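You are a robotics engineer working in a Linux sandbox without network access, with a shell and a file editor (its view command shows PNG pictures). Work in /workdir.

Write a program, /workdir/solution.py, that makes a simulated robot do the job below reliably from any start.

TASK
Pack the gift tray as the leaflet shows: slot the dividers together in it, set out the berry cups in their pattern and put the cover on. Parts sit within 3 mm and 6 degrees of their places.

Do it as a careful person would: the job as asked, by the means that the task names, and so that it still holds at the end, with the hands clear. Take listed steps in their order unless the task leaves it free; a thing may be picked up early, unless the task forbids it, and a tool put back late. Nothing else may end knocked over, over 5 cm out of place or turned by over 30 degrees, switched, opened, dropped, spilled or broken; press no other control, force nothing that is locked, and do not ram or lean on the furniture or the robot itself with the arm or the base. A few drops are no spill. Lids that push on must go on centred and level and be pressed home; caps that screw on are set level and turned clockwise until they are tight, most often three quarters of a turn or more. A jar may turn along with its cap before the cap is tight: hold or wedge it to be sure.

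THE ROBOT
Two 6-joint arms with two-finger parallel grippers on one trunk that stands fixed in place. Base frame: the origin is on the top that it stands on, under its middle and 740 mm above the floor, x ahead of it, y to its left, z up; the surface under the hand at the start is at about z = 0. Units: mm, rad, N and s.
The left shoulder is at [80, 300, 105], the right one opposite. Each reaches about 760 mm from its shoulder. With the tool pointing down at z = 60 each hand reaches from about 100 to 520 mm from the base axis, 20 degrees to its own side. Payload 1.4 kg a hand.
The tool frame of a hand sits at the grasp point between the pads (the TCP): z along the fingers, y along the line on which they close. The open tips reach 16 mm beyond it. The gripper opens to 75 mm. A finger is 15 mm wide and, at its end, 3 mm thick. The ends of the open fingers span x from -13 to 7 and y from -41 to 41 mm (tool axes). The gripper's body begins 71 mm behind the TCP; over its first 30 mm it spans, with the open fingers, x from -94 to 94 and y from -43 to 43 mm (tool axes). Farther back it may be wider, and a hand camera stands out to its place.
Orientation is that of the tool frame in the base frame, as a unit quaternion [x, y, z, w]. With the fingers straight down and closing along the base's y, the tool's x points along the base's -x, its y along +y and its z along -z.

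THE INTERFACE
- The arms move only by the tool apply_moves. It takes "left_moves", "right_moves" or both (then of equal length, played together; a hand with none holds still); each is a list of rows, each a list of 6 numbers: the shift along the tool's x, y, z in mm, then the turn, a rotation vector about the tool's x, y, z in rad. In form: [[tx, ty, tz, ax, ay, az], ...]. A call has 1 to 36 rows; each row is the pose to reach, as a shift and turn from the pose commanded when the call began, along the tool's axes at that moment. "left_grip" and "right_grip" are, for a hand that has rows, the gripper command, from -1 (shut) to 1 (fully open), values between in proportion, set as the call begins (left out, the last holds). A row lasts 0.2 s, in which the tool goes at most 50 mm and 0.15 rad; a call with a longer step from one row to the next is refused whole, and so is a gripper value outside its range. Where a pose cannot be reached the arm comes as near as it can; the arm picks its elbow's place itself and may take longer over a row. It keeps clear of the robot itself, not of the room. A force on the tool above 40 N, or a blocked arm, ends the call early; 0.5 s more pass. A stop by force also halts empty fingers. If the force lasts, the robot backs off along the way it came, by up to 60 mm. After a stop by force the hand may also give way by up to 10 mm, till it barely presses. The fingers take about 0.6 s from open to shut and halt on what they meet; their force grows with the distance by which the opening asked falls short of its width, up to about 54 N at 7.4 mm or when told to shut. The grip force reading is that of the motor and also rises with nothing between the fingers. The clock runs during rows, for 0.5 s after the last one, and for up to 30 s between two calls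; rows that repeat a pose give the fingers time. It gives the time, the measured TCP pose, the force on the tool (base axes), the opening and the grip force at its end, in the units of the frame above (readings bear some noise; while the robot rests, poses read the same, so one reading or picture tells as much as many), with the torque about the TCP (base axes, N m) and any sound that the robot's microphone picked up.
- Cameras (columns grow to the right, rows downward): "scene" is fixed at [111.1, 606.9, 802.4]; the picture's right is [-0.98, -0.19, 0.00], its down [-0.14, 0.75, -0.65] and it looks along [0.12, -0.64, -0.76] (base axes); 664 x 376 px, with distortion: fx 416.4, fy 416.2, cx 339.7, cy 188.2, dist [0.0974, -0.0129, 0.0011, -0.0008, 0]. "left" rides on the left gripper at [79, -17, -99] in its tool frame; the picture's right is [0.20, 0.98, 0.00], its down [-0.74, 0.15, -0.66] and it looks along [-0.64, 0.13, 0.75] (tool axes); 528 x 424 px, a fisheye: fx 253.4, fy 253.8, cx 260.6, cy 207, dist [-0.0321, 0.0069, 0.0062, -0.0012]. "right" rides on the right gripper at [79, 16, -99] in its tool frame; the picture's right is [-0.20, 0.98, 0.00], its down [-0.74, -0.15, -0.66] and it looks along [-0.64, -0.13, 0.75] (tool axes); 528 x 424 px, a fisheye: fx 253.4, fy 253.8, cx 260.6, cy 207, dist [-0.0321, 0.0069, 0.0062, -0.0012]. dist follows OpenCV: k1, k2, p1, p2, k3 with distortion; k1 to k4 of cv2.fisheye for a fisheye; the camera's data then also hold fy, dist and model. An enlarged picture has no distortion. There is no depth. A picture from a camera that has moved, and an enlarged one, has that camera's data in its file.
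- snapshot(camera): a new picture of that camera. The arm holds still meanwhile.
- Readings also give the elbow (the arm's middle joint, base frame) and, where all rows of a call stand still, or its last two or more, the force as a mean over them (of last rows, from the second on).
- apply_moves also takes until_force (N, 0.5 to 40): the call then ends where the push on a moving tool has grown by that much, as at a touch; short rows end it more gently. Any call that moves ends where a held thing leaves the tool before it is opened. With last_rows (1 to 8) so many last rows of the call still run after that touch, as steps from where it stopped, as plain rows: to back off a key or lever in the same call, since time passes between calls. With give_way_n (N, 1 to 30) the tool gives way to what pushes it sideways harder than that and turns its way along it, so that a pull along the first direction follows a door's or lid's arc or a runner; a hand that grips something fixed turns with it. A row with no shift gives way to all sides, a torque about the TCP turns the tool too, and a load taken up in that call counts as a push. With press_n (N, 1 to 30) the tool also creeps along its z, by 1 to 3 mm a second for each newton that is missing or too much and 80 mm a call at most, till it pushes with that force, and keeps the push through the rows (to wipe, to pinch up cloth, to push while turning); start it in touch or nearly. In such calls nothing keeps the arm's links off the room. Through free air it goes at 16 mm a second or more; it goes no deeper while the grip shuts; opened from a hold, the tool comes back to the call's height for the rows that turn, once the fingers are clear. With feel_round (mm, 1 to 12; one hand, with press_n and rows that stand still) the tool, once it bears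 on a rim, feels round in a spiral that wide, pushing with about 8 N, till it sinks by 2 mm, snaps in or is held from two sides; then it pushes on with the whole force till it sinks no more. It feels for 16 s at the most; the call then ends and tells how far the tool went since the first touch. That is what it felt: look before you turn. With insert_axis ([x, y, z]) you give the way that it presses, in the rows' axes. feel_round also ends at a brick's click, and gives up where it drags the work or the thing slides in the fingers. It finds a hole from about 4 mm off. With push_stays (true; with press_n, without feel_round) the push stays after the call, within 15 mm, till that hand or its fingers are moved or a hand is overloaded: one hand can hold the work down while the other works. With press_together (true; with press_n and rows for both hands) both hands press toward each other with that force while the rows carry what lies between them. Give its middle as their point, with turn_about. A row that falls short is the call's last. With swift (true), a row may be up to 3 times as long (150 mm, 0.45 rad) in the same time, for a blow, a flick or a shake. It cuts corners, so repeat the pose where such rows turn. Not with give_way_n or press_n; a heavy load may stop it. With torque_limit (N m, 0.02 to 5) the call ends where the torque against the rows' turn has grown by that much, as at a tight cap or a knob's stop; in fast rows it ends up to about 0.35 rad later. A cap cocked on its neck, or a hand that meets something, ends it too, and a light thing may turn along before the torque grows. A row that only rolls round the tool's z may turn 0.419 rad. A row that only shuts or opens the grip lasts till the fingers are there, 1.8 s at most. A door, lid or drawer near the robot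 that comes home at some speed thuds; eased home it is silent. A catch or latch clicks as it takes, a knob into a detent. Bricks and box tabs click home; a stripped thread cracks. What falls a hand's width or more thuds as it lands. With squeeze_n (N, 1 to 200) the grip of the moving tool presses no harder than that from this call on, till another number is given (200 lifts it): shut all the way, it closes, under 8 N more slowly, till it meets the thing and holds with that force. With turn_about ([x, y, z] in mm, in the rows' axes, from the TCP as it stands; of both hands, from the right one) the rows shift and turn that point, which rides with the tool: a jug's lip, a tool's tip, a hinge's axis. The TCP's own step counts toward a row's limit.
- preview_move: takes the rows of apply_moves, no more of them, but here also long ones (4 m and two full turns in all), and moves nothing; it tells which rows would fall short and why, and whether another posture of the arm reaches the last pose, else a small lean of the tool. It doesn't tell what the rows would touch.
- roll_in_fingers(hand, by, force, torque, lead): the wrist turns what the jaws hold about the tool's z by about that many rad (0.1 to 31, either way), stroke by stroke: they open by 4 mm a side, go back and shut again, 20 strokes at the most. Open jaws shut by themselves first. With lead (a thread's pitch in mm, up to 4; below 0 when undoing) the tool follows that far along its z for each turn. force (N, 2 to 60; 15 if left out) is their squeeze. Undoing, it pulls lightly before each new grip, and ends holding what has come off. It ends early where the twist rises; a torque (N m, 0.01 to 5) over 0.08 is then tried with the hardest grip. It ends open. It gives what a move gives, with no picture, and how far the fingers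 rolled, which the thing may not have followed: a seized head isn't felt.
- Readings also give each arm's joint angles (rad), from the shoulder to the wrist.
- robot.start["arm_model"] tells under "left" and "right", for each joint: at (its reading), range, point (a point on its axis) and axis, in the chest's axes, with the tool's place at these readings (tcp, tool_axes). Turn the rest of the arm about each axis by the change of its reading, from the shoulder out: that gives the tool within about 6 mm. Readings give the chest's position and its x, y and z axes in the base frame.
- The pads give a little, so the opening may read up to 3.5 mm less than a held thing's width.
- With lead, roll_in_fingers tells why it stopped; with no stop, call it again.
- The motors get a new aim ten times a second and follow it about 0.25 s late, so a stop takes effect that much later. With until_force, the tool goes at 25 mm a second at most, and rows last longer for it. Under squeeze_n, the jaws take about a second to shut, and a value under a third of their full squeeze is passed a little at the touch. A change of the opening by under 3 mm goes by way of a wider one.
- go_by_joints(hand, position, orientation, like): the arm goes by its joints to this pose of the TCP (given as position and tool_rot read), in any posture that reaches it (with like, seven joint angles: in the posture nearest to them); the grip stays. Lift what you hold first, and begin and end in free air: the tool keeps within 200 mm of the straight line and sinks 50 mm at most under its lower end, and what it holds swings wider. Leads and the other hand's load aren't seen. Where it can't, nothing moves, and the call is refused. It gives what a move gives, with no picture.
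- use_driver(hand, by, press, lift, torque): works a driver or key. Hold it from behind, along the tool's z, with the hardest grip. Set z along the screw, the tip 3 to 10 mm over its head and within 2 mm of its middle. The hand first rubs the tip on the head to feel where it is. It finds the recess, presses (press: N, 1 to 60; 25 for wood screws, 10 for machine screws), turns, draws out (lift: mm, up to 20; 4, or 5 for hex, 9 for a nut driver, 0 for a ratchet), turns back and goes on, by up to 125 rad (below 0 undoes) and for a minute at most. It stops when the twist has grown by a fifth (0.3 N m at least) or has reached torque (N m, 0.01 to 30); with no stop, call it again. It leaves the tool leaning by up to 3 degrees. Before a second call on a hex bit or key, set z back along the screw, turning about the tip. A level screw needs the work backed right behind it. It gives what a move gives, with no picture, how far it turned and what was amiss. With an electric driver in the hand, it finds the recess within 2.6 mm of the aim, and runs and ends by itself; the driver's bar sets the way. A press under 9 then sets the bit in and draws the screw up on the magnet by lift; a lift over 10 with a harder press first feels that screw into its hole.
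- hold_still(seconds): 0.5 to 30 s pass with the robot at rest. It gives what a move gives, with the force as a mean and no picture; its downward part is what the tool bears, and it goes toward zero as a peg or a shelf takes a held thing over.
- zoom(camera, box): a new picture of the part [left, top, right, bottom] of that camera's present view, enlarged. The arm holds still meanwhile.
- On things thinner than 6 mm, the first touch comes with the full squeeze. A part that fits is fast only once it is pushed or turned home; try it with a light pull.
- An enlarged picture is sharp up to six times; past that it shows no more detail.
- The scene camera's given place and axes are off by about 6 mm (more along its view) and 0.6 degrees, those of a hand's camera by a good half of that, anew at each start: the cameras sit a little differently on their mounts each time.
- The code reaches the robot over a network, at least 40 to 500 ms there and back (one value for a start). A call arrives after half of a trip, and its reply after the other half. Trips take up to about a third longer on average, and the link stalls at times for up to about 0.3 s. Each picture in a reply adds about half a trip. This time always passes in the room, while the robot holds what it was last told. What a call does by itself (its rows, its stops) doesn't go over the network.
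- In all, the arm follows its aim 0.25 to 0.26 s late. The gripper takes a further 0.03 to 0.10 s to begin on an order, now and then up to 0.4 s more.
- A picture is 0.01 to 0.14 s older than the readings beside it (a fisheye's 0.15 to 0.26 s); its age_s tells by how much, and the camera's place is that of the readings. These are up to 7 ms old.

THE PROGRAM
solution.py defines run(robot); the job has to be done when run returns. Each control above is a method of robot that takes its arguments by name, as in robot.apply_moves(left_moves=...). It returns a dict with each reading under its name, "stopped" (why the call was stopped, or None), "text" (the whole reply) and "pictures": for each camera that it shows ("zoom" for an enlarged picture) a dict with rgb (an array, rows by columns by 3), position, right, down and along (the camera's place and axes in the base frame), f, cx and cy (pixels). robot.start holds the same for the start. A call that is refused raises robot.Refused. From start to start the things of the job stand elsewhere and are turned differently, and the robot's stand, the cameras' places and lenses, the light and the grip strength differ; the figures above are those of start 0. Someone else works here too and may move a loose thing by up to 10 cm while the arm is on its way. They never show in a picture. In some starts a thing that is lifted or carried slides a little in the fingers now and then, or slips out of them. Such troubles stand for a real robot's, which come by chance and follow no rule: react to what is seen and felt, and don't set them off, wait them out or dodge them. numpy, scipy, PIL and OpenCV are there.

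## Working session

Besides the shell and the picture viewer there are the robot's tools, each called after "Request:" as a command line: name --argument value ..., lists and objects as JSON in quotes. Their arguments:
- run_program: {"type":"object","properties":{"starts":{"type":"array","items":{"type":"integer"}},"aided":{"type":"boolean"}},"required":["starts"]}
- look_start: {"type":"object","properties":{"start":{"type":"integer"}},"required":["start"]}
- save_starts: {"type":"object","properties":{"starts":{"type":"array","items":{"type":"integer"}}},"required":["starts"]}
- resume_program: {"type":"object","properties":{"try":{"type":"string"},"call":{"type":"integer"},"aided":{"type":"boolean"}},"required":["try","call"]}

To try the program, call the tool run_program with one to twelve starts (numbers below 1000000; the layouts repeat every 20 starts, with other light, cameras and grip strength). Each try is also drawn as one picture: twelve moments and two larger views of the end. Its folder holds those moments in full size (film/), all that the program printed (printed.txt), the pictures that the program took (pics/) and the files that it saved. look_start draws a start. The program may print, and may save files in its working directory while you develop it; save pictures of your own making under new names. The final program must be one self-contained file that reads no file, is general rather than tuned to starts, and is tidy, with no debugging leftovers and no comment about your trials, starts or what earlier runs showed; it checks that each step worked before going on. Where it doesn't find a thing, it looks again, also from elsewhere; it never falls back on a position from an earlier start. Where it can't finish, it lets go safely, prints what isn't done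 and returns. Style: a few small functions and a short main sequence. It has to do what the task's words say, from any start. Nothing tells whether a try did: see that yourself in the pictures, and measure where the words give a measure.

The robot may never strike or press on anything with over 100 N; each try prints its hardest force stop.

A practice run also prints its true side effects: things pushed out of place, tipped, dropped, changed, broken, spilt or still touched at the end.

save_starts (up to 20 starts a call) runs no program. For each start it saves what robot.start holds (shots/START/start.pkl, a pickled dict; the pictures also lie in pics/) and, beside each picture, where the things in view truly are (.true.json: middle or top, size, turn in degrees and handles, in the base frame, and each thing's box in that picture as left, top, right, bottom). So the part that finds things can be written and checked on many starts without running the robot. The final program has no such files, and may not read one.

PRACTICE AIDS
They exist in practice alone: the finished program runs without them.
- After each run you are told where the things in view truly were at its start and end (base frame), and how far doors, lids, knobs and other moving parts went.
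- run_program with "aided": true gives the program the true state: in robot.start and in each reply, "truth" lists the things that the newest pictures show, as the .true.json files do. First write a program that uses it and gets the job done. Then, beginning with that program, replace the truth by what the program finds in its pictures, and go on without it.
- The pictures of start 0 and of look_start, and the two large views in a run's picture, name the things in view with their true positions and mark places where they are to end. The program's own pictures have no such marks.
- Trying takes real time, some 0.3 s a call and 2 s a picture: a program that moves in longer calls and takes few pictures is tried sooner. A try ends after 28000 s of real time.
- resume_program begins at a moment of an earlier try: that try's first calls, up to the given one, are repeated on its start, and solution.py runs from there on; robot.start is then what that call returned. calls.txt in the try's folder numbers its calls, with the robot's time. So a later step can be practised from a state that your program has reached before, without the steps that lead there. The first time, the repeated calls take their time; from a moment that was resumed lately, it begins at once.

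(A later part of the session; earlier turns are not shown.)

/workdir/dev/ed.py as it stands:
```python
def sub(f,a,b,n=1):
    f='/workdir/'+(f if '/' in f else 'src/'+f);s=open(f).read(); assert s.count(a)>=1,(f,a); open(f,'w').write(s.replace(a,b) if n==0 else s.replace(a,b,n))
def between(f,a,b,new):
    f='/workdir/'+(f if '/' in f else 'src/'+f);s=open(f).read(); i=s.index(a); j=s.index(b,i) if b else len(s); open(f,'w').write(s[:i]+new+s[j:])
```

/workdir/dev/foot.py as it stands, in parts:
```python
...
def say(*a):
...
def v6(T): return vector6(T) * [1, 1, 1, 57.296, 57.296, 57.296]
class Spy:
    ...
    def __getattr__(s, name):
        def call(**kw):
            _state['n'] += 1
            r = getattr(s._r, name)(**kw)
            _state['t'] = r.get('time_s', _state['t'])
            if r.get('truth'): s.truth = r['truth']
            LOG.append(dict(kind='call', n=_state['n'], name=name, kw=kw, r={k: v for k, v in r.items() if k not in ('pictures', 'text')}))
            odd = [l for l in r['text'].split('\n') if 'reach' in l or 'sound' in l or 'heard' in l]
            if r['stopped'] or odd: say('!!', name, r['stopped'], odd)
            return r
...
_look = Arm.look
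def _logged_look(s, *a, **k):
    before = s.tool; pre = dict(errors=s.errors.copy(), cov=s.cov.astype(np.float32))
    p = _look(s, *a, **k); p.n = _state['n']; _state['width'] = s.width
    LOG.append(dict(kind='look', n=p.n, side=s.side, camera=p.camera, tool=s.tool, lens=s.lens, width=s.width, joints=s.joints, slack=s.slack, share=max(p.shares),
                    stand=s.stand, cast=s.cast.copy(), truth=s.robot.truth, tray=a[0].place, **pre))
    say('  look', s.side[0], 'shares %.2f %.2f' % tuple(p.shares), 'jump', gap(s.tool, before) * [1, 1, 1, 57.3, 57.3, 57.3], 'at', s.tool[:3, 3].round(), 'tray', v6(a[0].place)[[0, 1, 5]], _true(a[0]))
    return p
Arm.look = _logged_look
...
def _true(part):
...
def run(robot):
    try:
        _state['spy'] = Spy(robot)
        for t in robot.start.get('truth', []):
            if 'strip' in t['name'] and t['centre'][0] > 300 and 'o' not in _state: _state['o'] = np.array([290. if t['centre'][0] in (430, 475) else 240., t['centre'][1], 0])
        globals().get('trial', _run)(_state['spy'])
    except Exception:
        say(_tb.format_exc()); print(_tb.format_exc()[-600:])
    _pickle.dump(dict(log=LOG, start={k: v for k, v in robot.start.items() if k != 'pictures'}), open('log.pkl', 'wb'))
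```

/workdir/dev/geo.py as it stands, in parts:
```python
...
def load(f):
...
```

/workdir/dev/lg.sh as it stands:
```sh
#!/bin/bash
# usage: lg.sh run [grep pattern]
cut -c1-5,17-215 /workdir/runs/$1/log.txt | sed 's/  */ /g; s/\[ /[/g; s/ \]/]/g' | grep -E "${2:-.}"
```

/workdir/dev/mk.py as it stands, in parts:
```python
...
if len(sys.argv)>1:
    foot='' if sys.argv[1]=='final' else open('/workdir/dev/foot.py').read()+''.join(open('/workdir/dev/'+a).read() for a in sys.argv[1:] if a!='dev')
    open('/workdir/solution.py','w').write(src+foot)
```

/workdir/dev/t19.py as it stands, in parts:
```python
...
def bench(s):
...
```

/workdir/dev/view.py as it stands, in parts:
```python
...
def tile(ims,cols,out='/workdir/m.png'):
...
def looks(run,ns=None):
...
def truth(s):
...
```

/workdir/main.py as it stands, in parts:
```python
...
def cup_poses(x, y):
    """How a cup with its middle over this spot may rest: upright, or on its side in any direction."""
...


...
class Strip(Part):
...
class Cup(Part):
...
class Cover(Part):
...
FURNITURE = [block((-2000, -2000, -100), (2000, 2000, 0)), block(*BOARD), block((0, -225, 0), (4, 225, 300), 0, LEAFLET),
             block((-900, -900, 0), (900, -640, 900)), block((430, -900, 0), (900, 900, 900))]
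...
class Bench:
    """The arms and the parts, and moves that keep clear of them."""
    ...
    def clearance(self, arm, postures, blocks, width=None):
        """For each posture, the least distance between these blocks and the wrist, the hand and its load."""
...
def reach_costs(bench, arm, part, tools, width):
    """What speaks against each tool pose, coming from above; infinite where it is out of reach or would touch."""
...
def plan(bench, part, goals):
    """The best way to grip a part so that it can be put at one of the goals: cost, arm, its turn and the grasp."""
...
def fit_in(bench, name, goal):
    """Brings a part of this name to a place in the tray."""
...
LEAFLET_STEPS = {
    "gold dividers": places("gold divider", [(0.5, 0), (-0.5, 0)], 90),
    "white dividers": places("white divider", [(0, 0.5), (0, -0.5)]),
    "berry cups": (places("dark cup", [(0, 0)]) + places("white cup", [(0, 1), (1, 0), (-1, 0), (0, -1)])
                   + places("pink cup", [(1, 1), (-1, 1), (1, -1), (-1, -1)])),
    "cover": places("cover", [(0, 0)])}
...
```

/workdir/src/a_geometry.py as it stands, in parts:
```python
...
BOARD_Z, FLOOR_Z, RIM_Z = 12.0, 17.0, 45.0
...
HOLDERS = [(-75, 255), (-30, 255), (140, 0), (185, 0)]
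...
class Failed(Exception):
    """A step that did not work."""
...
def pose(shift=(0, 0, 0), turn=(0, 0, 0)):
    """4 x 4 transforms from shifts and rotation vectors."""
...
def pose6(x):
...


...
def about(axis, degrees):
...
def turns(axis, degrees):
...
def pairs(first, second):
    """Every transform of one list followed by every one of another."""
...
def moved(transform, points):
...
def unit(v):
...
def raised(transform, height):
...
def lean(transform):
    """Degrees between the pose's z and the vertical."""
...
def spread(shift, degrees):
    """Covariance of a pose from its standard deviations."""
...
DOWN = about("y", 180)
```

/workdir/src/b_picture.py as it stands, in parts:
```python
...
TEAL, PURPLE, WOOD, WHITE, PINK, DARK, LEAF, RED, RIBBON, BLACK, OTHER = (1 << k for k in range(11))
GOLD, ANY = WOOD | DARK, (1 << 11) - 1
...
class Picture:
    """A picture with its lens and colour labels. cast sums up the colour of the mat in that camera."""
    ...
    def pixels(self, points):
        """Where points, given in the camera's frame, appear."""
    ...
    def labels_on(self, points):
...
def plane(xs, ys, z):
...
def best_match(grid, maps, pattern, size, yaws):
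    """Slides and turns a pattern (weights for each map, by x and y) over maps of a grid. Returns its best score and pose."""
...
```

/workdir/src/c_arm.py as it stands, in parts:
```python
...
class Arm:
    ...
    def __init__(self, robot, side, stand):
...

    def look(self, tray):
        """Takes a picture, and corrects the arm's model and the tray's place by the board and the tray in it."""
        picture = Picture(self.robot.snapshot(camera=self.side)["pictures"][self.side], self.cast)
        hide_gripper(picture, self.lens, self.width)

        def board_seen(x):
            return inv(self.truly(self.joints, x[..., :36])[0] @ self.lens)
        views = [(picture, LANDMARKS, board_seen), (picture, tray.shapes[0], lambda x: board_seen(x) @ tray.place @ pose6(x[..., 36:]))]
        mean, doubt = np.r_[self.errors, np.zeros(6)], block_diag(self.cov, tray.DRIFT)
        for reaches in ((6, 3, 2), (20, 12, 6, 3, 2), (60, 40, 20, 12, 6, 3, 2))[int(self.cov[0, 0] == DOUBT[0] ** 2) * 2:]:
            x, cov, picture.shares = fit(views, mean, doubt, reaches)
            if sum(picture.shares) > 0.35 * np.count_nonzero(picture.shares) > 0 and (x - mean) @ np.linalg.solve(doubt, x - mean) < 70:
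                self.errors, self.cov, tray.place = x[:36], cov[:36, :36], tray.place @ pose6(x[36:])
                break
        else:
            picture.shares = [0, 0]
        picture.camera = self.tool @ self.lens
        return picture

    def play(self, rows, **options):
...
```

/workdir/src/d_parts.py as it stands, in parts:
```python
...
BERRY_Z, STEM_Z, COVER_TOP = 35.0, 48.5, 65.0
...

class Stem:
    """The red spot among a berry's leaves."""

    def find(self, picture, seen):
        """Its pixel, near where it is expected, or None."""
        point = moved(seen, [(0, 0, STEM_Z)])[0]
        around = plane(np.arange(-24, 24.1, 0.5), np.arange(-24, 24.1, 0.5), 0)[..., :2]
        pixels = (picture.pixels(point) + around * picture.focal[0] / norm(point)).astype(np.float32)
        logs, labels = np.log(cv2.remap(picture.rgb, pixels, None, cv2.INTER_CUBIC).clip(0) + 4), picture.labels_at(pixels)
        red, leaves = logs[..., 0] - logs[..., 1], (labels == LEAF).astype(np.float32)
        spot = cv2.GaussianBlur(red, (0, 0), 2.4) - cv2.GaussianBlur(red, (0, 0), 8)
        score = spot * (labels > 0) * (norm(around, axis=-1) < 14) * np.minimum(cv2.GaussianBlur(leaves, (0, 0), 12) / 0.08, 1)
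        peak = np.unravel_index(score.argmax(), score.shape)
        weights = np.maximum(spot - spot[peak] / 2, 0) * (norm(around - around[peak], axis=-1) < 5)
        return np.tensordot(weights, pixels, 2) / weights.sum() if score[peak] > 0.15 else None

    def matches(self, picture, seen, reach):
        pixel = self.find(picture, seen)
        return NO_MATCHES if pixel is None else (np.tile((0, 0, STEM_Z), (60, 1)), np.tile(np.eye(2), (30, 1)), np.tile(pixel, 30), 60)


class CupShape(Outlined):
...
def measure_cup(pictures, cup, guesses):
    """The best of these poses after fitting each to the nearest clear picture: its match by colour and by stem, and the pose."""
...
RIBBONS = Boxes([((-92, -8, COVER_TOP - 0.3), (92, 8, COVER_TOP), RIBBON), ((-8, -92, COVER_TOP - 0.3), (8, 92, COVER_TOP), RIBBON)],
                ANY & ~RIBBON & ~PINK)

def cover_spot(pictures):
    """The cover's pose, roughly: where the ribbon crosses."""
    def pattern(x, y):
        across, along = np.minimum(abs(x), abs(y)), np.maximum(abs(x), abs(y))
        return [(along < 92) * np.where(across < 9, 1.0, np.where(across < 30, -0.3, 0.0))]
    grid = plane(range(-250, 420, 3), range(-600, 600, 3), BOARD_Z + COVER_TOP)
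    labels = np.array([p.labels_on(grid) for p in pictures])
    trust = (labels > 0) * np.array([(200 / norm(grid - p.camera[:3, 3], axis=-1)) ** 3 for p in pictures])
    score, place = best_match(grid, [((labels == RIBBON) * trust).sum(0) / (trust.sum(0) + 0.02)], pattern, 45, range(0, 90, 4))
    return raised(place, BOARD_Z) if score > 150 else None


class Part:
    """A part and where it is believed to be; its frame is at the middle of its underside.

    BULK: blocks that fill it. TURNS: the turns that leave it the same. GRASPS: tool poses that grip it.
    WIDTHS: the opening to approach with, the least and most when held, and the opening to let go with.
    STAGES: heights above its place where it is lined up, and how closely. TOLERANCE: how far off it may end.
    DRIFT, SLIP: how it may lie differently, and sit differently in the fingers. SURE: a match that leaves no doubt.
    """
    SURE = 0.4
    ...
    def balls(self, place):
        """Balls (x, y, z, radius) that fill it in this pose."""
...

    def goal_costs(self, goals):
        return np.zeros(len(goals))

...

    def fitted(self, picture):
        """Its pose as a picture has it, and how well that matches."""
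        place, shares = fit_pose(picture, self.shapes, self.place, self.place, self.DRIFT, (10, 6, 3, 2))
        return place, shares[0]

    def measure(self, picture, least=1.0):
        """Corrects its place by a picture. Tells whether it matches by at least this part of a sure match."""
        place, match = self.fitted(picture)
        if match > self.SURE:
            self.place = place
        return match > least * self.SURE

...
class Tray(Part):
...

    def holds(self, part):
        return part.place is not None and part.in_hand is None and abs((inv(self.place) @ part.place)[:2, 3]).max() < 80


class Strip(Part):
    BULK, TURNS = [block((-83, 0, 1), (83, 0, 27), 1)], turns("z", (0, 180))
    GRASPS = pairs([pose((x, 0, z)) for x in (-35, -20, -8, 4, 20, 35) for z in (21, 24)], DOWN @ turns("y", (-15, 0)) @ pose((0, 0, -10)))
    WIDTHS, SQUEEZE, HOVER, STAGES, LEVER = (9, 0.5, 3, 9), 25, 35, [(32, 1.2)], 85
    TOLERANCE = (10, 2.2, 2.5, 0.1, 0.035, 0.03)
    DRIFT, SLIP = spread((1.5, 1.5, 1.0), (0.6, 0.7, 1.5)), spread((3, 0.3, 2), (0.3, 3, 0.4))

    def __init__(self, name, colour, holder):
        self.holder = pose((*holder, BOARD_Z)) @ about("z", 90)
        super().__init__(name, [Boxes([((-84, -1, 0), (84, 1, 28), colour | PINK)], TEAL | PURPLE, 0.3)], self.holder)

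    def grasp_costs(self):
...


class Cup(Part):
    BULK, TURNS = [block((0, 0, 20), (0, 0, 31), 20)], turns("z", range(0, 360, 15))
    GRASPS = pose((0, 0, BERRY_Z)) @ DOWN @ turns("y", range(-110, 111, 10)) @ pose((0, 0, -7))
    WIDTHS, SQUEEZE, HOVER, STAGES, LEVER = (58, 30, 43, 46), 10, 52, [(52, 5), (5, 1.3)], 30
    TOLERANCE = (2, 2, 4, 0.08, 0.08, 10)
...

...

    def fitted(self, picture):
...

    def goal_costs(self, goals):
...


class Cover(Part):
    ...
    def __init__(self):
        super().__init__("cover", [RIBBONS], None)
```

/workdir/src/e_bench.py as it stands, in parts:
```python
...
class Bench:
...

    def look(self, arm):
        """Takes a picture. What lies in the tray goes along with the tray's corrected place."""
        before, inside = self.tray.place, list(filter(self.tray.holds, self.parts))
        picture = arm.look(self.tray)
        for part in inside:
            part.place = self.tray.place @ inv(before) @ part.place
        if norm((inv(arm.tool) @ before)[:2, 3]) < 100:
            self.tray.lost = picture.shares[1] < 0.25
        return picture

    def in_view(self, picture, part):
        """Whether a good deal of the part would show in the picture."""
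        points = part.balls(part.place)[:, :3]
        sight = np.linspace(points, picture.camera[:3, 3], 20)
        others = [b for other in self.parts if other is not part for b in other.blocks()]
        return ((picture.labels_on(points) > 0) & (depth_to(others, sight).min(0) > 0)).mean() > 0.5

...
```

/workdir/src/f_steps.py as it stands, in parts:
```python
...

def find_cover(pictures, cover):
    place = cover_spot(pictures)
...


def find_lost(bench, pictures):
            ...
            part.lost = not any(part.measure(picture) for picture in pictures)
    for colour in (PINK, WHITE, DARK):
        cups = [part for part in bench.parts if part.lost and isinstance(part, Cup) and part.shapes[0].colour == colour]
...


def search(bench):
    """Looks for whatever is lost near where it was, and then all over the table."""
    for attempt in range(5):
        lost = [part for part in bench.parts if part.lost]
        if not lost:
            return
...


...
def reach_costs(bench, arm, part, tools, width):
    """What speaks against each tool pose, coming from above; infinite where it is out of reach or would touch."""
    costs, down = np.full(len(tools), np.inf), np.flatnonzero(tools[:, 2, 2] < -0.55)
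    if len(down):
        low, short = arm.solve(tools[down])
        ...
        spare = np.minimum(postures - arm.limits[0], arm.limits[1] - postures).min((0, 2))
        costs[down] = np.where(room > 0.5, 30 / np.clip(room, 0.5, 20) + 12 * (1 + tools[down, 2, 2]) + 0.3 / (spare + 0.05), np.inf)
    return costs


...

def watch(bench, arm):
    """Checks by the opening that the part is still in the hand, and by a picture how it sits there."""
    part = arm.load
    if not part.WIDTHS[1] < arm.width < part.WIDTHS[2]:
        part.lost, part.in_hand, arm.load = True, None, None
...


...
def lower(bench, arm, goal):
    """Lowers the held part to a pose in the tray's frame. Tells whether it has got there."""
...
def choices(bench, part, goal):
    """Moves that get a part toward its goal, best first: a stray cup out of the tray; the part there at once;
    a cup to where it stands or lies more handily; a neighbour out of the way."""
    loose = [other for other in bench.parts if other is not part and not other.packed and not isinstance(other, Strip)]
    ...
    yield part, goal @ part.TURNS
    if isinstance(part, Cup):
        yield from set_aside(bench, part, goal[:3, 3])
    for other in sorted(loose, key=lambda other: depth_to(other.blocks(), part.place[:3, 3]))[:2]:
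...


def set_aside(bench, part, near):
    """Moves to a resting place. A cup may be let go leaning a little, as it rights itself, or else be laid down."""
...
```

```bash
cd /workdir/runs && for r in 011_start3 011_start8 007_start12 007_start20; do echo $r; ls -l --time-style=full-iso $r | awk '{print $7,$9}' | tr '\n' ';'; echo; ls -l --time-style=full-iso $r/pics | awk '{print $7,$9}' | sed -n '2p;$p'; head -1 $r/log.txt | cut -c1-40; tail -1 $r/log.txt | cut -c1-40; done; ls 017_start1/pics/*.png | wc -l; cd ..; dev/lg.sh 017_start1 'PICK|PUT|DONE|FAILED|INSPECT|NOT HOME|found|!!' | head -70; free -m
```

```text
011_start3
 ;00:00:00.000000000 calls.txt;19:41:37.692911714 film;00:00:00.000000000 film.png;19:41:30.473310837 log.pkl;19:41:30.464911410 log.txt;19:41:30.370737484 pics;19:40:08.581718344 printed.txt;19:40:08.242739521 solution.py;
00:00:00.000000000 000_left.json
00:00:00.000000000 085_right.png
[  5    12    7]   look l share 0.56 jum
[ 69   112   81]   look r share 0.70 jum
011_start8
 ;00:00:00.000000000 calls.txt;19:41:58.752912603 film;00:00:00.000000000 film.png;19:41:51.996912318 log.pkl;19:41:51.984912317 log.txt;19:41:51.834777826 pics;19:40:08.811055928 printed.txt;19:40:08.470127234 solution.py;
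00:00:00.000000000 000_left.json
00:00:00.000000000 103_left.png
[  2     4    2] !! apply_moves stopped 
[ 83   141  103]   look l share 0.56 jum
007_start12
 ;00:00:00.000000000 calls.txt;19:16:08.956847235 film;00:00:00.000000000 film.png;19:16:00.584846882 log.pkl;19:15:59.169120224 pics;19:13:48.712841320 printed.txt;19:13:48.352443016 solution.py;
00:00:00.000000000 000_left.json
00:00:00.000000000 137_right.png
007_start20
 ;00:00:00.000000000 calls.txt;19:16:16.076847535 film;00:00:00.000000000 film.png;19:16:07.460847172 log.pkl;19:16:04.472896787 pics;19:13:47.634452843 printed.txt;19:13:47.294752690 solution.py;
00:00:00.000000000 000_left.json
00:00:00.000000000 135_right.png
214
[28 found [('cover', [109, 256], 0), ('dark c', [-156, -140], 0), ('white ', [37, -334], 0), ('pink c', [-152, -75], 0), ('white ', [169, -362], 0), ('pink c', [172, -294], 0), ('white ', [97, -409], 0)
[28 PICK gold divider [-30. 255. 12. 0. 0. 90.] 2 goals
[40 PUT gold divider 2 left tilt 0
[52 DONE gold divider [28.5 0.] 0.18
[52 PICK gold divider [-75. 255. 12. 0. 0. 90.] 2 goals
[63 PUT gold divider 2 left tilt 1
[76 DONE gold divider [-28.5 0.] 0.14
[80 INSPECT True
[80 PICK white divider [140. 0. 12. 0. 0. 90.] 2 goals
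[93 PUT white divider 2 left tilt 0
[105 NOT HOME 3.1
[117 DONE white divider [0. 28.5] 0.15
[117 PICK white divider [185. 0. 12. 0. 0. 90.] 2 goals
[127 PUT white divider 2 left tilt 0
[140 DONE white divider [0. -28.5] 0.10
[144 INSPECT True
[144 PICK dark cup [-156. -140. -0. 0. -0. -0.] 24 goals
[147 FAILED something has been moved
[152 found all
[152 PICK dark cup [-155. -139. -0. -0. -0. -45.] 24 goals
[165 PUT dark cup 24 right tilt 30
[189 PICK dark cup [-2. -1. 17. 0. -0. 45.] 24 goals
[192 FAILED something has been moved
[197 found all
[197 DONE dark cup [0. 0.] 0.86
[197 PICK white cup [-141. -335. -0. -0. 0. 0.] 24 goals
[213 PUT white cup 24 left tilt 10
[223 DONE white cup [0. 57.] 0.81
[223 PICK white cup [37. -334. 12. -0. -0. 0.] 24 goals
[239 PUT white cup 24 left tilt 30
[256 PICK white cup [58. 4. 17. 0. -0. 45.] 24 goals
[259 FAILED something is in the way of the white cup
[259 PICK white cup [58. 8. 17. 0. -0. -45.] 24 goals
[270 FAILED the white cup is not in the hand
[274 found all
[274 PICK white cup [60. 2. 17. 0. 0. 0.] 24 goals
[288 PUT white cup 24 left tilt 30
[301 DONE white cup [57. 0.] 0.30
[301 PICK white cup [163. -358. 12. -0. -0. -0.] 24 goals
[315 FAILED the hand does not get to the white cup
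[315 PICK white cup [164. -358. 12. 0. -0. -45.] 24 goals
[333 FAILED the white cup is not in the hand
[339 found all
[339 PICK white cup [98. -405. -0. 0. 0. -0.] 24 goals
[350 PUT white cup 24 right tilt 30
[363 PICK white cup [-60. -5. 17. 0. -0. 45.] 24 goals
[377 PUT white cup 24 right tilt 39
[395 DONE white cup [-57. 0.] 0.53
[395 PICK white cup [200. -397. 24. 80. 75. -67.] 180 goals
[409 PUT white cup 180 right tilt 50
[426 PICK white cup [-76. -185. 12. 0. -0. -0.] 24 goals
[436 PUT white cup 24 right tilt 19
[457 DONE white cup [0. -57.] 0.36
[457 PICK pink cup [173. -293. 12. -0. -0. 0.] 24 goals
[470 PUT pink cup 24 right tilt 40
[478 NOT HOME 1.3
[483 NOT HOME 13.5
[488 NOT HOME 12.3
[493 NOT HOME 11.3
[495 FAILED the pink cup does not go home
[495 PUT pink cup 36 right tilt 39
[497 NOT HOME 13.0
[501 NOT HOME 12.3
[505 NOT HOME 12.8
[509 NOT HOME 12.3
[511 FAILED the pink cup does not go home
[519 found all
[519 PICK pink cup [-56. -157. 12. -0. 0. -0.] 24 goals
[529 PUT pink cup 24 left tilt 10
[540 DONE pink cup [57. 57.] 0.60
               total        used        free      shared  buff/cache   available
Mem:            3984         354        3533          13         317        3630
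Swap:              0           0           0head: cannot open '007_start12/log.txt' for reading: No such file or directory
tail: cannot open '007_start12/log.txt' for reading: No such file or directory
head: cannot open '007_start20/log.txt' for reading: No such file or directory
tail: cannot open '007_start20/log.txt' for reading: No such file or directory
```

```bash
cd /workdir && dev/lg.sh 017_start1 | awk -F'[][ ]' '{n=$2+0} n>=301 && n<=334' ; cd dev; python - <<'E'
from view import *
D=pickle.load(open('/workdir/runs/017_start1/log.pkl','rb'));L=D['log']
print(D['start']['arm_model']['right']['range'])
for e in L:
    if e['kind']=='call' and 302<=e['n']<=333 and e['name']!='snapshot':
        r=e['r'];print(e['n'],len(e['kw'].get('right_moves',[])),np.array(r['right_joint angles']),r['right_position'],r['right_force'],r['right_width'])
E
```

```text
[301 look l shares 0.66 0.79 jump [0.16 0.09 -0.08 -0.02 -0.05 0.03] at [56. 1. 111.] tray [-0.62 -1.53 -0.18] est-true [0.38 0.47 -0.49] tilt 0 yaw -90.0
[301 measure white cup True share 1.00 score 0.75 [55.84 -1.45 17.01 -0. -0. 59.82] est-true [-0.16 -0.45 0.01] tilt 0 yaw -119.0
[301 DONE white cup [57. 0.] 0.30
[301 PICK white cup [163. -358. 12. -0. -0. -0.] 24 goals
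[304 look l shares 0.56 0.00 jump [-0.28 1.1 -6.07 0.59 0.59 0.14] at [160. -353. 124.] tray [-0.62 -1.53 -0.18] est-true [-329.62 17.47 -104.49] tilt 0 yaw -89.0
[304 measure white cup True share 1.00 score 0.85 [166.45 -360.74 11.99 0. -0. -45.] est-true [-1.55 1.26 -0.01] tilt 0 yaw 21.0
[304 measure pink cup True share 1.00 score 0.89 [171.93 -295.12 11.98 -0. -0. 0.] est-true [-0.07 -2.12 -0.02] tilt 0 yaw -136.0
[304 measure white cup True share 1.00 score 0.93 [99.26 -406.03 -0.01 0. 0. -0.] est-true [2.26 1.97 -0.01] tilt 0 yaw -170.0
[306 look l shares 0.58 0.00 jump [0.05 -0.86 2.75 -0.3 -0.23 -0.05] at [164. -357. 89.] tray [-0.62 -1.53 -0.18] est-true [-329.62 17.47 -104.49] tilt 0 yaw -89.0
[306 measure white cup True share 1.00 score 0.88 [164.23 -358.24 11.98 0. -0. -45.] est-true [-3.78 3.76 -0.02] tilt 0 yaw 21.0
[306 measure pink cup True share 1.00 score 0.88 [169.77 -293.19 11.97 -0. -0. 0.] est-true [-2.23 -0.19 -0.03] tilt 0 yaw -136.0
[306 measure white cup True share 1.00 score 0.87 [98.06 -404.92 -0.02 0. 0. -0.] est-true [1.06 3.08 -0.02] tilt 0 yaw -170.0
[315 FAILED the hand does not get to the white cup
[315 PICK white cup [164. -358. 12. 0. -0. -45.] 24 goals
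[318 look l shares 0.59 0.00 jump [-0.31 1.31 -5.02 0.56 0.48 0.1] at [158. -352. 109.] tray [-0.62 -1.53 -0.18] est-true [-329.62 17.47 -104.49] tilt 0 yaw -89.0
[318 measure white cup True share 1.00 score 0.87 [165.35 -359.72 11.98 0. -0. -45.] est-true [-2.65 2.28 -0.02] tilt 0 yaw 21.0
[318 measure pink cup True share 1.00 score 0.87 [171.04 -295.02 11.96 -0. -0. 0.] est-true [-0.96 -2.02 -0.04] tilt 0 yaw -136.0
[318 measure white cup True share 1.00 score 0.85 [99.17 -405.2 -0.03 0. 0. -0.] est-true [2.17 2.8 -0.03] tilt 0 yaw -170.0
[321 look l shares 0.59 0.00 jump [0.14 -0.97 2.79 -0.33 -0.25 -0.04] at [162. -357. 87.] tray [-0.62 -1.53 -0.18] est-true [-329.62 17.47 -104.49] tilt 0 yaw -89.0
[321 measure white cup True share 1.00 score 0.84 [164.16 -357.72 11.97 0. -0. -45.] est-true [-3.84 4.28 -0.03] tilt 0 yaw 21.0
[321 measure pink cup True share 1.00 score 0.87 [169.79 -293.1 11.95 -0. -0. 0.] est-true [-2.21 -0.1 -0.05] tilt 0 yaw -136.0
[321 measure white cup True share 1.00 score 0.80 [97.99 -404.7 -0.03 0. 0. -0.] est-true [0.99 3.3 -0.03] tilt 0 yaw -170.0
[333 FAILED the white cup is not in the hand
[[-2.58309, 3.01942], [-1.53589, 2.05949], [0.0, 0.0], [0.03491, 3.05433], [-1.53589, 1.53589], [0.03491, 3.10669], [-2.05949, 2.05949]]
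302 0 [ 0.   -0.3   0.    1.9   1.35  1.57 -0.  ] [251.6, -299.9, 166.4] [-0.6, 0.2, -0.2] 57.6
303 0 [ 0.   -0.3   0.    1.9   1.35  1.57 -0.  ] [251.6, -299.9, 166.4] [0.6, 0.2, 0.9] 57.6
305 0 [ 0.   -0.3   0.    1.9   1.35  1.57 -0.  ] [251.5, -299.9, 166.4] [0.2, 0.5, 0.2] 57.6
307 0 [ 0.   -0.3   0.    1.9   1.35  1.57 -0.  ] [251.6, -299.9, 166.4] [-0.5, -1.3, -0.3] 57.6
308 0 [ 0.   -0.3   0.    1.9   1.35  1.57 -0.  ] [251.6, -299.9, 166.4] [-0.1, -1.0, 0.5] 57.6
309 0 [ 0.   -0.3   0.    1.9   1.35  1.57 -0.  ] [251.6, -299.9, 166.4] [0.2, -0.8, 0.5] 57.6
310 0 [ 0.   -0.3   0.    1.9   1.35  1.57 -0.  ] [251.6, -299.9, 166.4] [0.0, 0.1, 0.1] 57.6
311 0 [ 0.   -0.3   0.    1.9   1.35  1.57 -0.  ] [251.6, -299.9, 166.4] [0.5, 0.3, -0.1] 57.6
312 0 [ 0.   -0.3   0.    1.9   1.35  1.57 -0.  ] [251.6, -299.9, 166.4] [0.0, -0.9, 0.6] 57.6
313 0 [ 0.   -0.3   0.    1.9   1.35  1.57 -0.  ] [251.6, -299.9, 166.4] [0.4, 0.5, 0.0] 57.6
314 0 [ 0.   -0.3   0.    1.9   1.35  1.57 -0.  ] [251.6, -299.9, 166.4] [0.3, -0.1, 0.1] 57.6
315 0 [ 0.   -0.3   0.    1.9   1.35  1.57 -0.  ] [251.6, -300.0, 166.4] [-0.4, 0.2, 0.2] 57.6
316 0 [ 0.   -0.3   0.    1.9   1.35  1.57 -0.  ] [251.5, -299.9, 166.4] [0.3, 0.2, -0.1] 57.6
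317 0 [ 0.   -0.3   0.    1.9   1.35  1.57 -0.  ] [251.5, -299.9, 166.4] [-0.2, -0.2, 0.3] 57.6
319 0 [ 0.   -0.3   0.    1.9   1.35  1.57 -0.  ] [251.5, -299.9, 166.4] [0.4, 0.3, -0.2] 57.6
320 0 [ 0.   -0.3   0.    1.9   1.35  1.57 -0.  ] [251.5, -299.9, 166.4] [0.3, -0.3, 0.0] 57.6
322 0 [ 0.   -0.3   0.    1.9   1.35  1.57 -0.  ] [251.5, -299.9, 166.4] [-0.8, 0.8, -0.1] 57.6
323 0 [ 0.   -0.3   0.    1.9   1.35  1.57 -0.  ] [251.5, -299.9, 166.4] [-0.2, -0.3, 0.4] 57.6
324 0 [ 0.   -0.3   0.    1.9   1.35  1.57 -0.  ] [251.6, -299.9, 166.4] [0.5, 0.3, 0.3] 57.6
325 0 [ 0.   -0.3   0.    1.9   1.35  1.57 -0.  ] [251.5, -299.9, 166.4] [0.5, -0.2, 0.8] 57.6
326 0 [ 0.   -0.3   0.    1.9   1.35  1.57 -0.  ] [251.5, -299.9, 166.4] [-0.8, -0.6, -0.2] 57.6
327 0 [ 0.   -0.3   0.    1.9   1.35  1.57 -0.  ] [251.6, -299.9, 166.4] [-0.1, -0.5, -0.2] 57.6
328 0 [ 0.   -0.3   0.    1.9   1.35  1.57 -0.  ] [251.5, -300.0, 166.4] [0.6, 0.0, 0.0] 57.6
329 0 [ 0.   -0.3   0.    1.9   1.35  1.57 -0.  ] [251.5, -299.9, 166.4] [0.5, 0.5, -0.2] 57.6
330 0 [ 0.   -0.3   0.    1.9   1.35  1.57 -0.  ] [251.6, -299.9, 166.4] [0.4, -0.6, -0.4] 57.6
331 0 [ 0.   -0.3   0.    1.9   1.35  1.57 -0.  ] [251.5, -299.9, 166.4] [0.4, 0.1, 0.2] 57.6
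332 0 [ 0.   -0.3   0.    1.9   1.35  1.57 -0.  ] [251.5, -299.9, 166.4] [0.4, -0.6, -0.1] 57.6
333 0 [ 0.   -0.3   0.    1.9   1.35  1.57 -0.  ] [251.5, -299.9, 166.4] [-0.5, 0.4, 0.3] 57.6
```

```bash
cd /workdir/dev && python - <<'E'
from ed import *
# stem height by view angle
between('d_parts.py','class Stem:','        around = plane','''class Stem:
    """The red spot among a berry's leaves."""

    def point(self, seen):
        """The middle of what shows of it: from the side, that lies lower."""
        return 0, 0, STEM_Z - 4.8 - 6.3 * seen[:3, 2] @ unit(moved(seen, [(0, 0, STEM_Z)])[0])

    def find(self, picture, seen):
        """Its pixel, near where it is expected, or None."""
        point = moved(seen, [self.point(seen)])[0]
''')
sub('d_parts.py','np.tile((0, 0, STEM_Z), (60, 1))','np.tile(self.point(seen), (60, 1))')
between('d_parts.py','def cover_spot','class Part:','''def flat_spot(pictures, colour, height, pattern):
    """A thing's pose on the board, roughly: where its colour, at this height, forms a square pattern."""
    grid = plane(range(-250, 420, 3), range(-600, 600, 3), height)
    labels = np.array([p.labels_on(grid) for p in pictures])
    trust = (labels > 0) * np.array([(200 / norm(grid - p.camera[:3, 3], axis=-1)) ** 3 for p in pictures])
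    score, place = best_match(grid, [((labels == colour) * trust).sum(0) / (trust.sum(0) + 0.02)],
                              lambda x, y: [pattern(*np.sort([abs(x), abs(y)], 0))], 48, range(-44, 45, 4))
    return place if score > 150 else None


''')
between('d_parts.py','    def holds(self, part)','class Strip','''    def spot(self, pictures):
        return flat_spot(pictures, PURPLE, 25, lambda across, along: np.select([along < 75, along < 97, along < 120], [0, 1, -1.0]))

    def covers(self, poses):
        """Which of these poses lie in or over the tray."""
        return abs((inv(self.place) @ poses)[..., :2, 3]).max(-1) < 80

    def holds(self, part):
        return part.place is not None and part.in_hand is None and self.covers(part.place)


''')
sub('d_parts.py','''    GRASPS = pose((0, 0, BERRY_Z)) @ DOWN @ turns("y", range(-110, 111, 10)) @ pose((0, 0, -7))''',
'''    GRASPS = pairs(pose((0, 0, BERRY_Z)) @ DOWN @ turns("y", range(-110, 111, 10)), pose([(0, 0, -7), (0, 0, -11)]))''')
between('d_parts.py','''    def fitted(self, picture):
        by_colour''','    def goal_costs(self, goals):\n        return 150','''    def fitted(self, picture):
        """A slanting look tells little of how far away the cup stands."""
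        by_colour, by_stem, place = measure_cup([picture], self, [self.place])
        sight = unit(moved(place, [(0, 0, BERRY_Z)])[0] - picture.camera[:3, 3]) * (1, 1, 0)
        place[:3, 3] -= sight * (sight @ (place - self.place)[:3, 3]) * norm(sight) ** 6
        return place, max(by_colour, by_stem)

    def grasp_costs(self):
        return np.tile([0, 3.0], len(self.GRASPS) // 2)

''')
sub('d_parts.py','''        super().__init__("cover", [RIBBONS], None)
''','''        super().__init__("cover", [RIBBONS], None)

    def spot(self, pictures):
        place = flat_spot(pictures, RIBBON, BOARD_Z + COVER_TOP, lambda across, along: (along < 92) * np.select([across < 9, across < 30], [1, -0.3]))
        return None if place is None else raised(place, BOARD_Z)
''')
between('e_bench.py','    def look(self, arm):','    def in_view','''    def look(self, arm):
        """Takes a picture, and notes whether the tray is where it was."""
        picture, place = arm.look(self.tray)
        self.move_tray(place)
        if picture.shares[1] > 0.25 or self.tray.covers(arm.tool):
            self.tray.lost = picture.shares[1] <= 0.25
        return picture

    def move_tray(self, place):
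        """Corrects the tray's place. What lies in it goes along."""
        for part in filter(self.tray.holds, self.parts):
            part.place = place @ inv(self.tray.place) @ part.place
        self.tray.place = place

''')
between('c_arm.py','    def look(self, tray):','        hide_gripper','''    def look(self, tray):
        """Takes a picture and corrects the arm's model by the board and the tray in it. Returns it and the tray's place."""
        picture, place = Picture(self.robot.snapshot(camera=self.side)["pictures"][self.side], self.cast), tray.place
''')
sub('c_arm.py','self.errors, self.cov, tray.place = x[:36], cov[:36, :36], tray.place @ pose6(x[36:])','self.errors, self.cov, place = x[:36], cov[:36, :36], place @ pose6(x[36:])')
sub('c_arm.py','''        picture.camera = self.tool @ self.lens
        return picture
''','''        picture.camera = self.tool @ self.lens
        return picture, place
''')
between('f_steps.py','def find_cover','    for colour in (PINK','''def find_flat(pictures, part):
    """Finds the tray or the cover."""
    place = part.spot(pictures)
    if place is not None:
        part.place = place
        nearest = sorted(pictures, key=lambda p: norm(p.pixels(moved(inv(p.camera), part.balls(place)[:, :3]).mean(0)) - p.centre * (1, 0.6)))
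        part.lost = not any(part.measure(picture) for picture in nearest[:3])


def find_lost(bench, pictures):
    if bench.tray.lost:
        found = Tray()
        found.DRIFT = spread((4, 4, 0.01), (0.003, 0.003, 3))
        find_flat(pictures, found)
        bench.move_tray(found.place)
    for part in bench.parts:
        if part.lost and isinstance(part, Cover):
            find_flat(pictures, part)
        elif part.lost and isinstance(part, Strip):
            part.lost = not any(part.measure(picture) for picture in pictures)
''')
sub('f_steps.py','lost = [part for part in bench.parts if part.lost]\n        if not lost','lost = [part for part in [bench.tray, *bench.parts] if part.lost]\n        if not lost')
sub('f_steps.py','''    """What speaks against each tool pose, coming from above; infinite where it is out of reach or would touch."""
    costs, down = np.full(len(tools), np.inf), np.flatnonzero(tools[:, 2, 2] < -0.55)''',
'''    """What speaks against each tool pose, coming from above; infinite where it is out of reach or would touch.
    Over the tray the hand stays nearly upright, so that its camera looks down on the work."""
    costs, down = np.full(len(tools), np.inf), np.flatnonzero(tools[:, 2, 2] < np.where(bench.tray.covers(tools), -0.92, -0.55))''')
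sub('f_steps.py','12 * (1 + tools[down, 2, 2])','25 * (1 + tools[down, 2, 2])')
sub('f_steps.py','''        watch(bench, arm)
    else:
        raise Failed(f"the {part.name} does not go home")''','''        watch(bench, arm)
        search(bench)
    else:
        raise Failed(f"the {part.name} does not go home")''')
sub('f_steps.py','''    if isinstance(part, Cup):
        yield from set_aside(bench, part, goal[:3, 3])''','''    if not isinstance(part, Strip):
        yield from set_aside(bench, part, goal[:3, 3])''')
sub('f_steps.py','a cup to where it stands or lies more handily','the part to where it is handier')
sub('dev/foot.py','''    p = _look(s, *a, **k); p.n''','''    p, place = _look(s, *a, **k); p.n''')
sub('dev/foot.py','''tray=a[0].place, **pre''','''tray=place, **pre''')
sub('dev/foot.py',"""v6(a[0].place)[[0, 1, 5]], _true(a[0]))
    return p""","""v6(place)[[0, 1, 5]], _true(a[0])[:28] if p.shares[1] else '')
    return p, place""")
sub('dev/foot.py',"""            r = getattr(s._r, name)(**kw)
""","""            t0 = _time.time(); r = getattr(s._r, name)(**kw); _state['in ' + name] = _state.get('in ' + name, 0) + _time.time() - t0
""")
sub('dev/foot.py',"""    _pickle.dump(""","""    say('END cpu %.0f' % _time.process_time(), {k: round(v) for k, v in _state.items() if k.startswith('in ')})
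    _pickle.dump(""")
E
python mk.py dev; grep -n "def resting_places" -A14 ../src/f_steps.py | head -5; cat t19.py | head -40
```

```text
200:def resting_places(bench, part, near):
201-    """Where a part can wait, in the tray's frame: a divider's holder, or free spots on the board that are handy to a place."""
202-    if isinstance(part, Strip):
203-        return inv(bench.tray.place) @ part.holder @ part.TURNS
204-    others = [b for other in [bench.tray, *bench.parts] if other is not part for b in other.blocks()]
from view import *
import time
class R: pass
def bench(s):
    d=pickle.load(open(f'/workdir/shots/{s}/start.pkl','rb'));r=R();r.start=d;o,T=truth(s);b=Bench(r,pose(-o));b.unseen=[]
    for a in b.arms:
        aside = np.array([(yaw, -0.3, 1.9, 1.35, np.pi / 2, 0) for yaw in (-0.9, -0.6, -0.3, 0)]);a.joints=aside[np.minimum(b.clearance(a, aside, 75, only=FURNITURE), 70).argmax()]
    S=[Strip('s',GOLD,pose((x,y,12))@about('z',90)) for x,y in ((-75,255),(-30,255),(140,0),(185,0))]
    t=[t for t in T if 'cover' in t['name']][0];cov=Cover('c',RIBBONS,pose((*t['at'][:2],12))@about('z',t['yaw']))
    C=[Cup('cup',None,cup_poses(*t['at'][:2])[1 if t['tilt'] else 0]) for t in T if 'cup' in t['name']]
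    b.parts=S+[cov]+C;return b,S,cov,C
def f(r): return '%4.0f%s'%(r[0],r[1].side[0]) if r[1] else '   --'
if __name__=='__main__':
  for s in range(20):
    b,S,cov,C=bench(s);o=[];t0=time.time()
    for st,g in zip(S,[pose((x,0,15))@about('z',90) for x in (28.5,-28.5)]+[pose((0,y,15)) for y in (28.5,-28.5)]):
        r=plan(b,st,g@st.TURNS);o.append(f(r)+('(%3.0f)'%r[3][0,3] if r[1] else '     '));st.place=g
    o.append('| cover'+f(plan(b,cov,pose((0,0,15))@cov.TURNS))+' |')
    for c in C:
        if lean(c.place)<5: o.append(f(plan(b,c,pose((0,0,15))@c.TURNS)))
    print('%2d'%s,*o,'%.1fs'%(time.time()-t0))
```

```bash
cd /workdir/dev && cat > t25.py <<'E'
# offline planner: whole job with teleporting pick/put
from view import *
import time, main
class R: pass
def bench(s,seed=0):
    d=pickle.load(open(f'/workdir/shots/{s}/start.pkl','rb'));r=R();r.start=d;o,T=truth(s)
    S=[Strip("gold divider", GOLD, at) for at in HOLDERS[:2]] + [Strip("white divider", WHITE, at) for at in HOLDERS[2:]]
    C=[Cup("dark cup", DARK)] + [Cup(name, colour) for name, colour in [("white cup", WHITE), ("pink cup", PINK)] * 4]
    t=[t for t in T if 'cover' in t['name']][0];cov=Cover();cov.place=pose((*t['at'][:2],12))@about('z',t['yaw']);cov.lost=False
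    TC=[t for t in T if 'cup' in t['name']];np.random.RandomState(seed).shuffle(TC)
    for c,t in zip(C,TC):
        c.lost=False;c.place=cup_poses(*t['at'][:2])[0]
        if t['tilt']>30: c.place=cup_poses(*t['at'][:2])[0]@about('z',t['yaw'])@pose((0,0,20))@about('y',t['tilt'])@pose((0,0,-22))
    b=Bench(r,pose(-o),S+[cov]+C[:len(TC)])
    for a in b.arms:
        aside = np.array([(yaw, -0.3, 1.9, 1.35, np.pi / 2, 0) for yaw in (-0.9, -0.6, -0.3, 0)]);a.joints=aside[np.minimum(b.clearance(a, aside, FURNITURE), 70).argmax()]
    return b
out=[]
def pick(b,part,goals):
    c,arm,turn,grasp=plan(b,part,goals)[:4];part.place=part.place@turn;arm.load=part;part.in_hand=inv(grasp)
    out.append('%s%s%.0f'%(part.name[0]+part.name.split()[-1][0],arm.side[0].upper(),180-lean(part.place@grasp)));arm.c=c;return arm
def put(b,arm,goals):
    part=arm.load;costs = reach_costs(b, arm, part, b.tray.place @ goals @ inv(part.in_hand), part.WIDTHS[3]) + part.goal_costs(goals)
    goal=goals[costs.argmin()];tl=180-lean(goal@inv(part.in_hand))
    part.place = b.tray.place @ (goal if not 0.5 < goal[2, 2] < 0.99 else pose(goal[:3, 3] * (1, 1, 0) + (0, 0, BOARD_Z)))
    out[-1]+=('' if b.tray.covers(goal) else '>%.0f(%d,%d)'%(tl,*goal[:2,3]))+('!%.0f'%arm.c if arm.c>25 else '');arm.load=part.in_hand=None
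main.pick=pick;main.put=put
if __name__=='__main__':
  for s in map(int,sys.argv[1:]) if sys.argv[1:] else range(20):
    b=bench(s);out.clear();t0=time.time()
    for jobs in LEAFLET_STEPS.values():
        for name,goal in jobs:
            if all(p.packed for p in b.parts if p.name==name): continue
            try: fit_in(b,name,goal)
            except Failed as e: out.append('FAIL '+str(e))
    print('%2d'%s,len(out),*out,'%.0fs'%(time.time()-t0),flush=True)
E
timeout 550 python t25.py
```

```text
 0 14 gdL0 gdL0 wdR15 wdR15 dcR0 wcR10 wcR10 wcR0 wcR10 pcL0 pcR0 pcR0 pcR0 ccL15 16s
 1 14 gdL0 gdL0 wdL0 wdL0 dcL10 wcL0 wcL0 wcL10 wcR20 pcL20 pcL20 pcR20 pcR10 ccL15 17s
 2 15 gdL0 gdL0 wdL0 wdL15 dcR20 wcL0 wcL10 wcR10 wcL38>50(105,165)!28 wcL10 pcL10 pcR10 pcR10 pcR0 ccL15 16s
 3 16 gdR0 gdR0 wdR0 wdR0 dcR0 wcR0 wcR0 wcR10 wcR40>50(90,-165)!25 wcR0 pcR10 pcR0 pcR10 pcR10 ccR30>30(60,-240) ccR15 17s
 4 17 gdL0 gdL0 wdL0 wdL0 dcR20 wcL0 wcL0 wcR20 wcR0>0(-26,-175) wcL50>40(-45,-165)!27 wcL0 pcL10 pcL0 pcL20 pcR28>40(-75,-180) pcL0 ccL15 20s
 5 14 gdL0 gdL0!26 wdL0 wdL0 dcR20 wcL0 wcL10 wcR20 wcR10 pcL10 pcL10 pcR20 pcR10 ccL15 17s
 6 14 gdL0 gdL0 wdL0 wdL15 dcR10 wcL0 wcL20 wcR10 wcR10 pcL0 pcR10 pcR10 pcR10 ccL15 17s
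 7 15 gdL0 gdL0 wdL0 wdL0 dcL10 wcL0 wcL0 wcL10 wcL10 pcL20 pcR0>0(-75,-165) pcL0 pcR20 pcR10 ccL15 22s
 8 26 gdL0 gdL0 wdL0 wdL0 dcL10 wcL10 wcR20 pcR10>10(30,-180) pcR0>0(105,-285) pcR0>0(105,-285) pcR0>0(105,-285) pcR0>0(105,-285) pcR0>0(105,-285) pcR0>0(105,-285) pcR0>0(105,-285) pcR0>0(105,-285) pcR0>0(105,-285) FAIL the white cup is not in its place wcR40>50(-60,-165) wcL0 pcL0 pcL0 pcR10 pcR30>50(-60,-165)!29 pcL0 ccL15 64s
 9 14 gdL0 gdL0 wdL0 wdL0 dcR20 wcL0 wcR20 wcR10 wcR10 pcL10 pcL10 pcL10 pcR20 ccL15 18s
10 16 gdL0 gdL0 wdR15 wdR15 dcR0 wcR10 wcR10 wcR0 wcR0 pcR10 pcR0 pcR0 pcR0>0(85,-198) pcR30>50(75,-165)!34 pcR0 ccL15 17s
11 15 gdL0 gdL0 wdL0 wdL0 dcL10 wcL0 wcL0 wcR20 wcL40>50(-60,-165)!29 wcL0 pcL20 pcL20 pcR20 pcR20 ccL15 15s
12 24 gdL0 gdL0 wdL0 wdL15 dcL0 wcR20 wcR20 wcR0 ccL15>15(120,240) ccL15>15(120,240) ccL15>15(120,240) ccL15>15(120,240) ccL15>15(120,240) ccL15>15(120,240) ccL15>15(120,240) ccL15>15(120,240) ccL15>15(120,240) ccL15>15(120,240) FAIL the white cup is not in its place pcL0 pcL0 pcR10 pcR0 ccL15 25s
13 15 gdL0 gdL0 wdL0 wdL15 dcR10 wcL0 wcL0 wcR10 wcL30>50(-45,-165)!28 wcR10 pcL20 pcR10 pcR10 pcR10 ccL15 16s
14 16 gdL0 gdL0 wdL0 wdL0 dcL0 wcL0 wcL10 wcL10 wcR20 pcL10 pcL0 pcR20 pcR19>10(-93,-169) pcR40>50(-75,-165) pcL0 ccL15 18s
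15 15 gdL0 gdL0 wdL0 wdL0 dcL10 wcL10 wcL10 wcL10 wcL2>0(90,201) wcL40>40(90,165)!33 wcL0 pcL10 pcL0 pcR20 ccL15 14s
16 15 gdL0 gdL0 wdL0 wdL15 dcL0 wcL0 wcL10 wcR10 wcR50>40(-75,-165) wcR10 pcL20 pcR10 pcR10 pcR10 ccL15 16s
17 15 gdL0 gdL0 wdL0 wdL0 dcL0 wcL0 wcL20 wcR20 wcR20 pcL10 pcL10 pcL20 pcR38>50(-75,-180)!25 pcL0 ccL15 16s
18 16 gdL0 gdL0 wdL0 wdL0 dcR20 wcL10 wcL10 wcL20 wcR20 pcL20 pcL30>50(-75,-165)!31 pcL0 pcR0>0(-93,-154) pcR40>50(-45,-165) pcL10 ccL15 14s
19 13 gdL0 gdL0 wdL0 wdL15 dcR10 wcL0 wcR20 wcR10 wcR0 pcL10 pcR10 pcR10 ccL15 13s
```

```bash
cd /workdir
cd dev && cat > t26.py <<'E'
from view import *
for run,s in (('011_start8',8),('011_start3',3),('012_start23',3)):
    L=pickle.load(open('/workdir/runs/'+run+'/log.pkl','rb'))['log']
    P=looks(run)[:14];o,T=truth(s)
    for t in T:
        if 'cup' in t['name'] and t['tilt']>30:
            best=max((measure_cup(P,Cup('c',c),cup_poses(*t['at'][:2])) for c in (DARK,WHITE,PINK)),key=lambda r:r[0])
            ax=best[2][:3,2];print(run,t['at'],t['yaw'],t['tilt'],'-> score %.2f'%best[0],'axis yaw %.0f'%np.degrees(np.arctan2(ax[1],ax[0])),'lean %.0f'%lean(best[2]),moved(best[2],[(0,0,25)])[0],{k:v for k,v in t.items() if k not in ('at','name','centre','yaw','tilt','box')})
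E
python t26.py
```

```text
011_start8 [ 104. -433.   19.] -144.0 100 -> score 0.91 axis yaw -93 lean 100 [ 104.22 -433.69   19.47] {'size': [41.0, 41.0, 50.0], 'foot_top_z': [-9.0, 47.0]}
011_start8 [ 273. -261.   19.] -91.0 100 -> score 0.85 axis yaw -4 lean 100 [ 273.26 -262.22   19.48] {'size': [41.0, 41.0, 50.0], 'foot_top_z': [-9.0, 47.0]}
011_start8 [-104. -418.   19.] 6.0 100 -> score 0.72 axis yaw -89 lean 100 [-105.48 -418.63   19.48] {'size': [41.0, 41.0, 50.0], 'foot_top_z': [-9.0, 47.0]}
011_start3 [ 166. -423.   19.] 138.0 100 -> score 0.92 axis yaw -92 lean 100 [ 165.75 -423.63   19.47] {'size': [41.0, 41.0, 50.0], 'foot_top_z': [-9.0, 47.0]}
012_start23 [ 166. -423.   19.] 138.0 100 -> score 1.01 axis yaw -94 lean 100 [ 165.95 -423.76   19.47] {'size': [41.0, 41.0, 50.0], 'foot_top_z': [-9.0, 47.0]}
```

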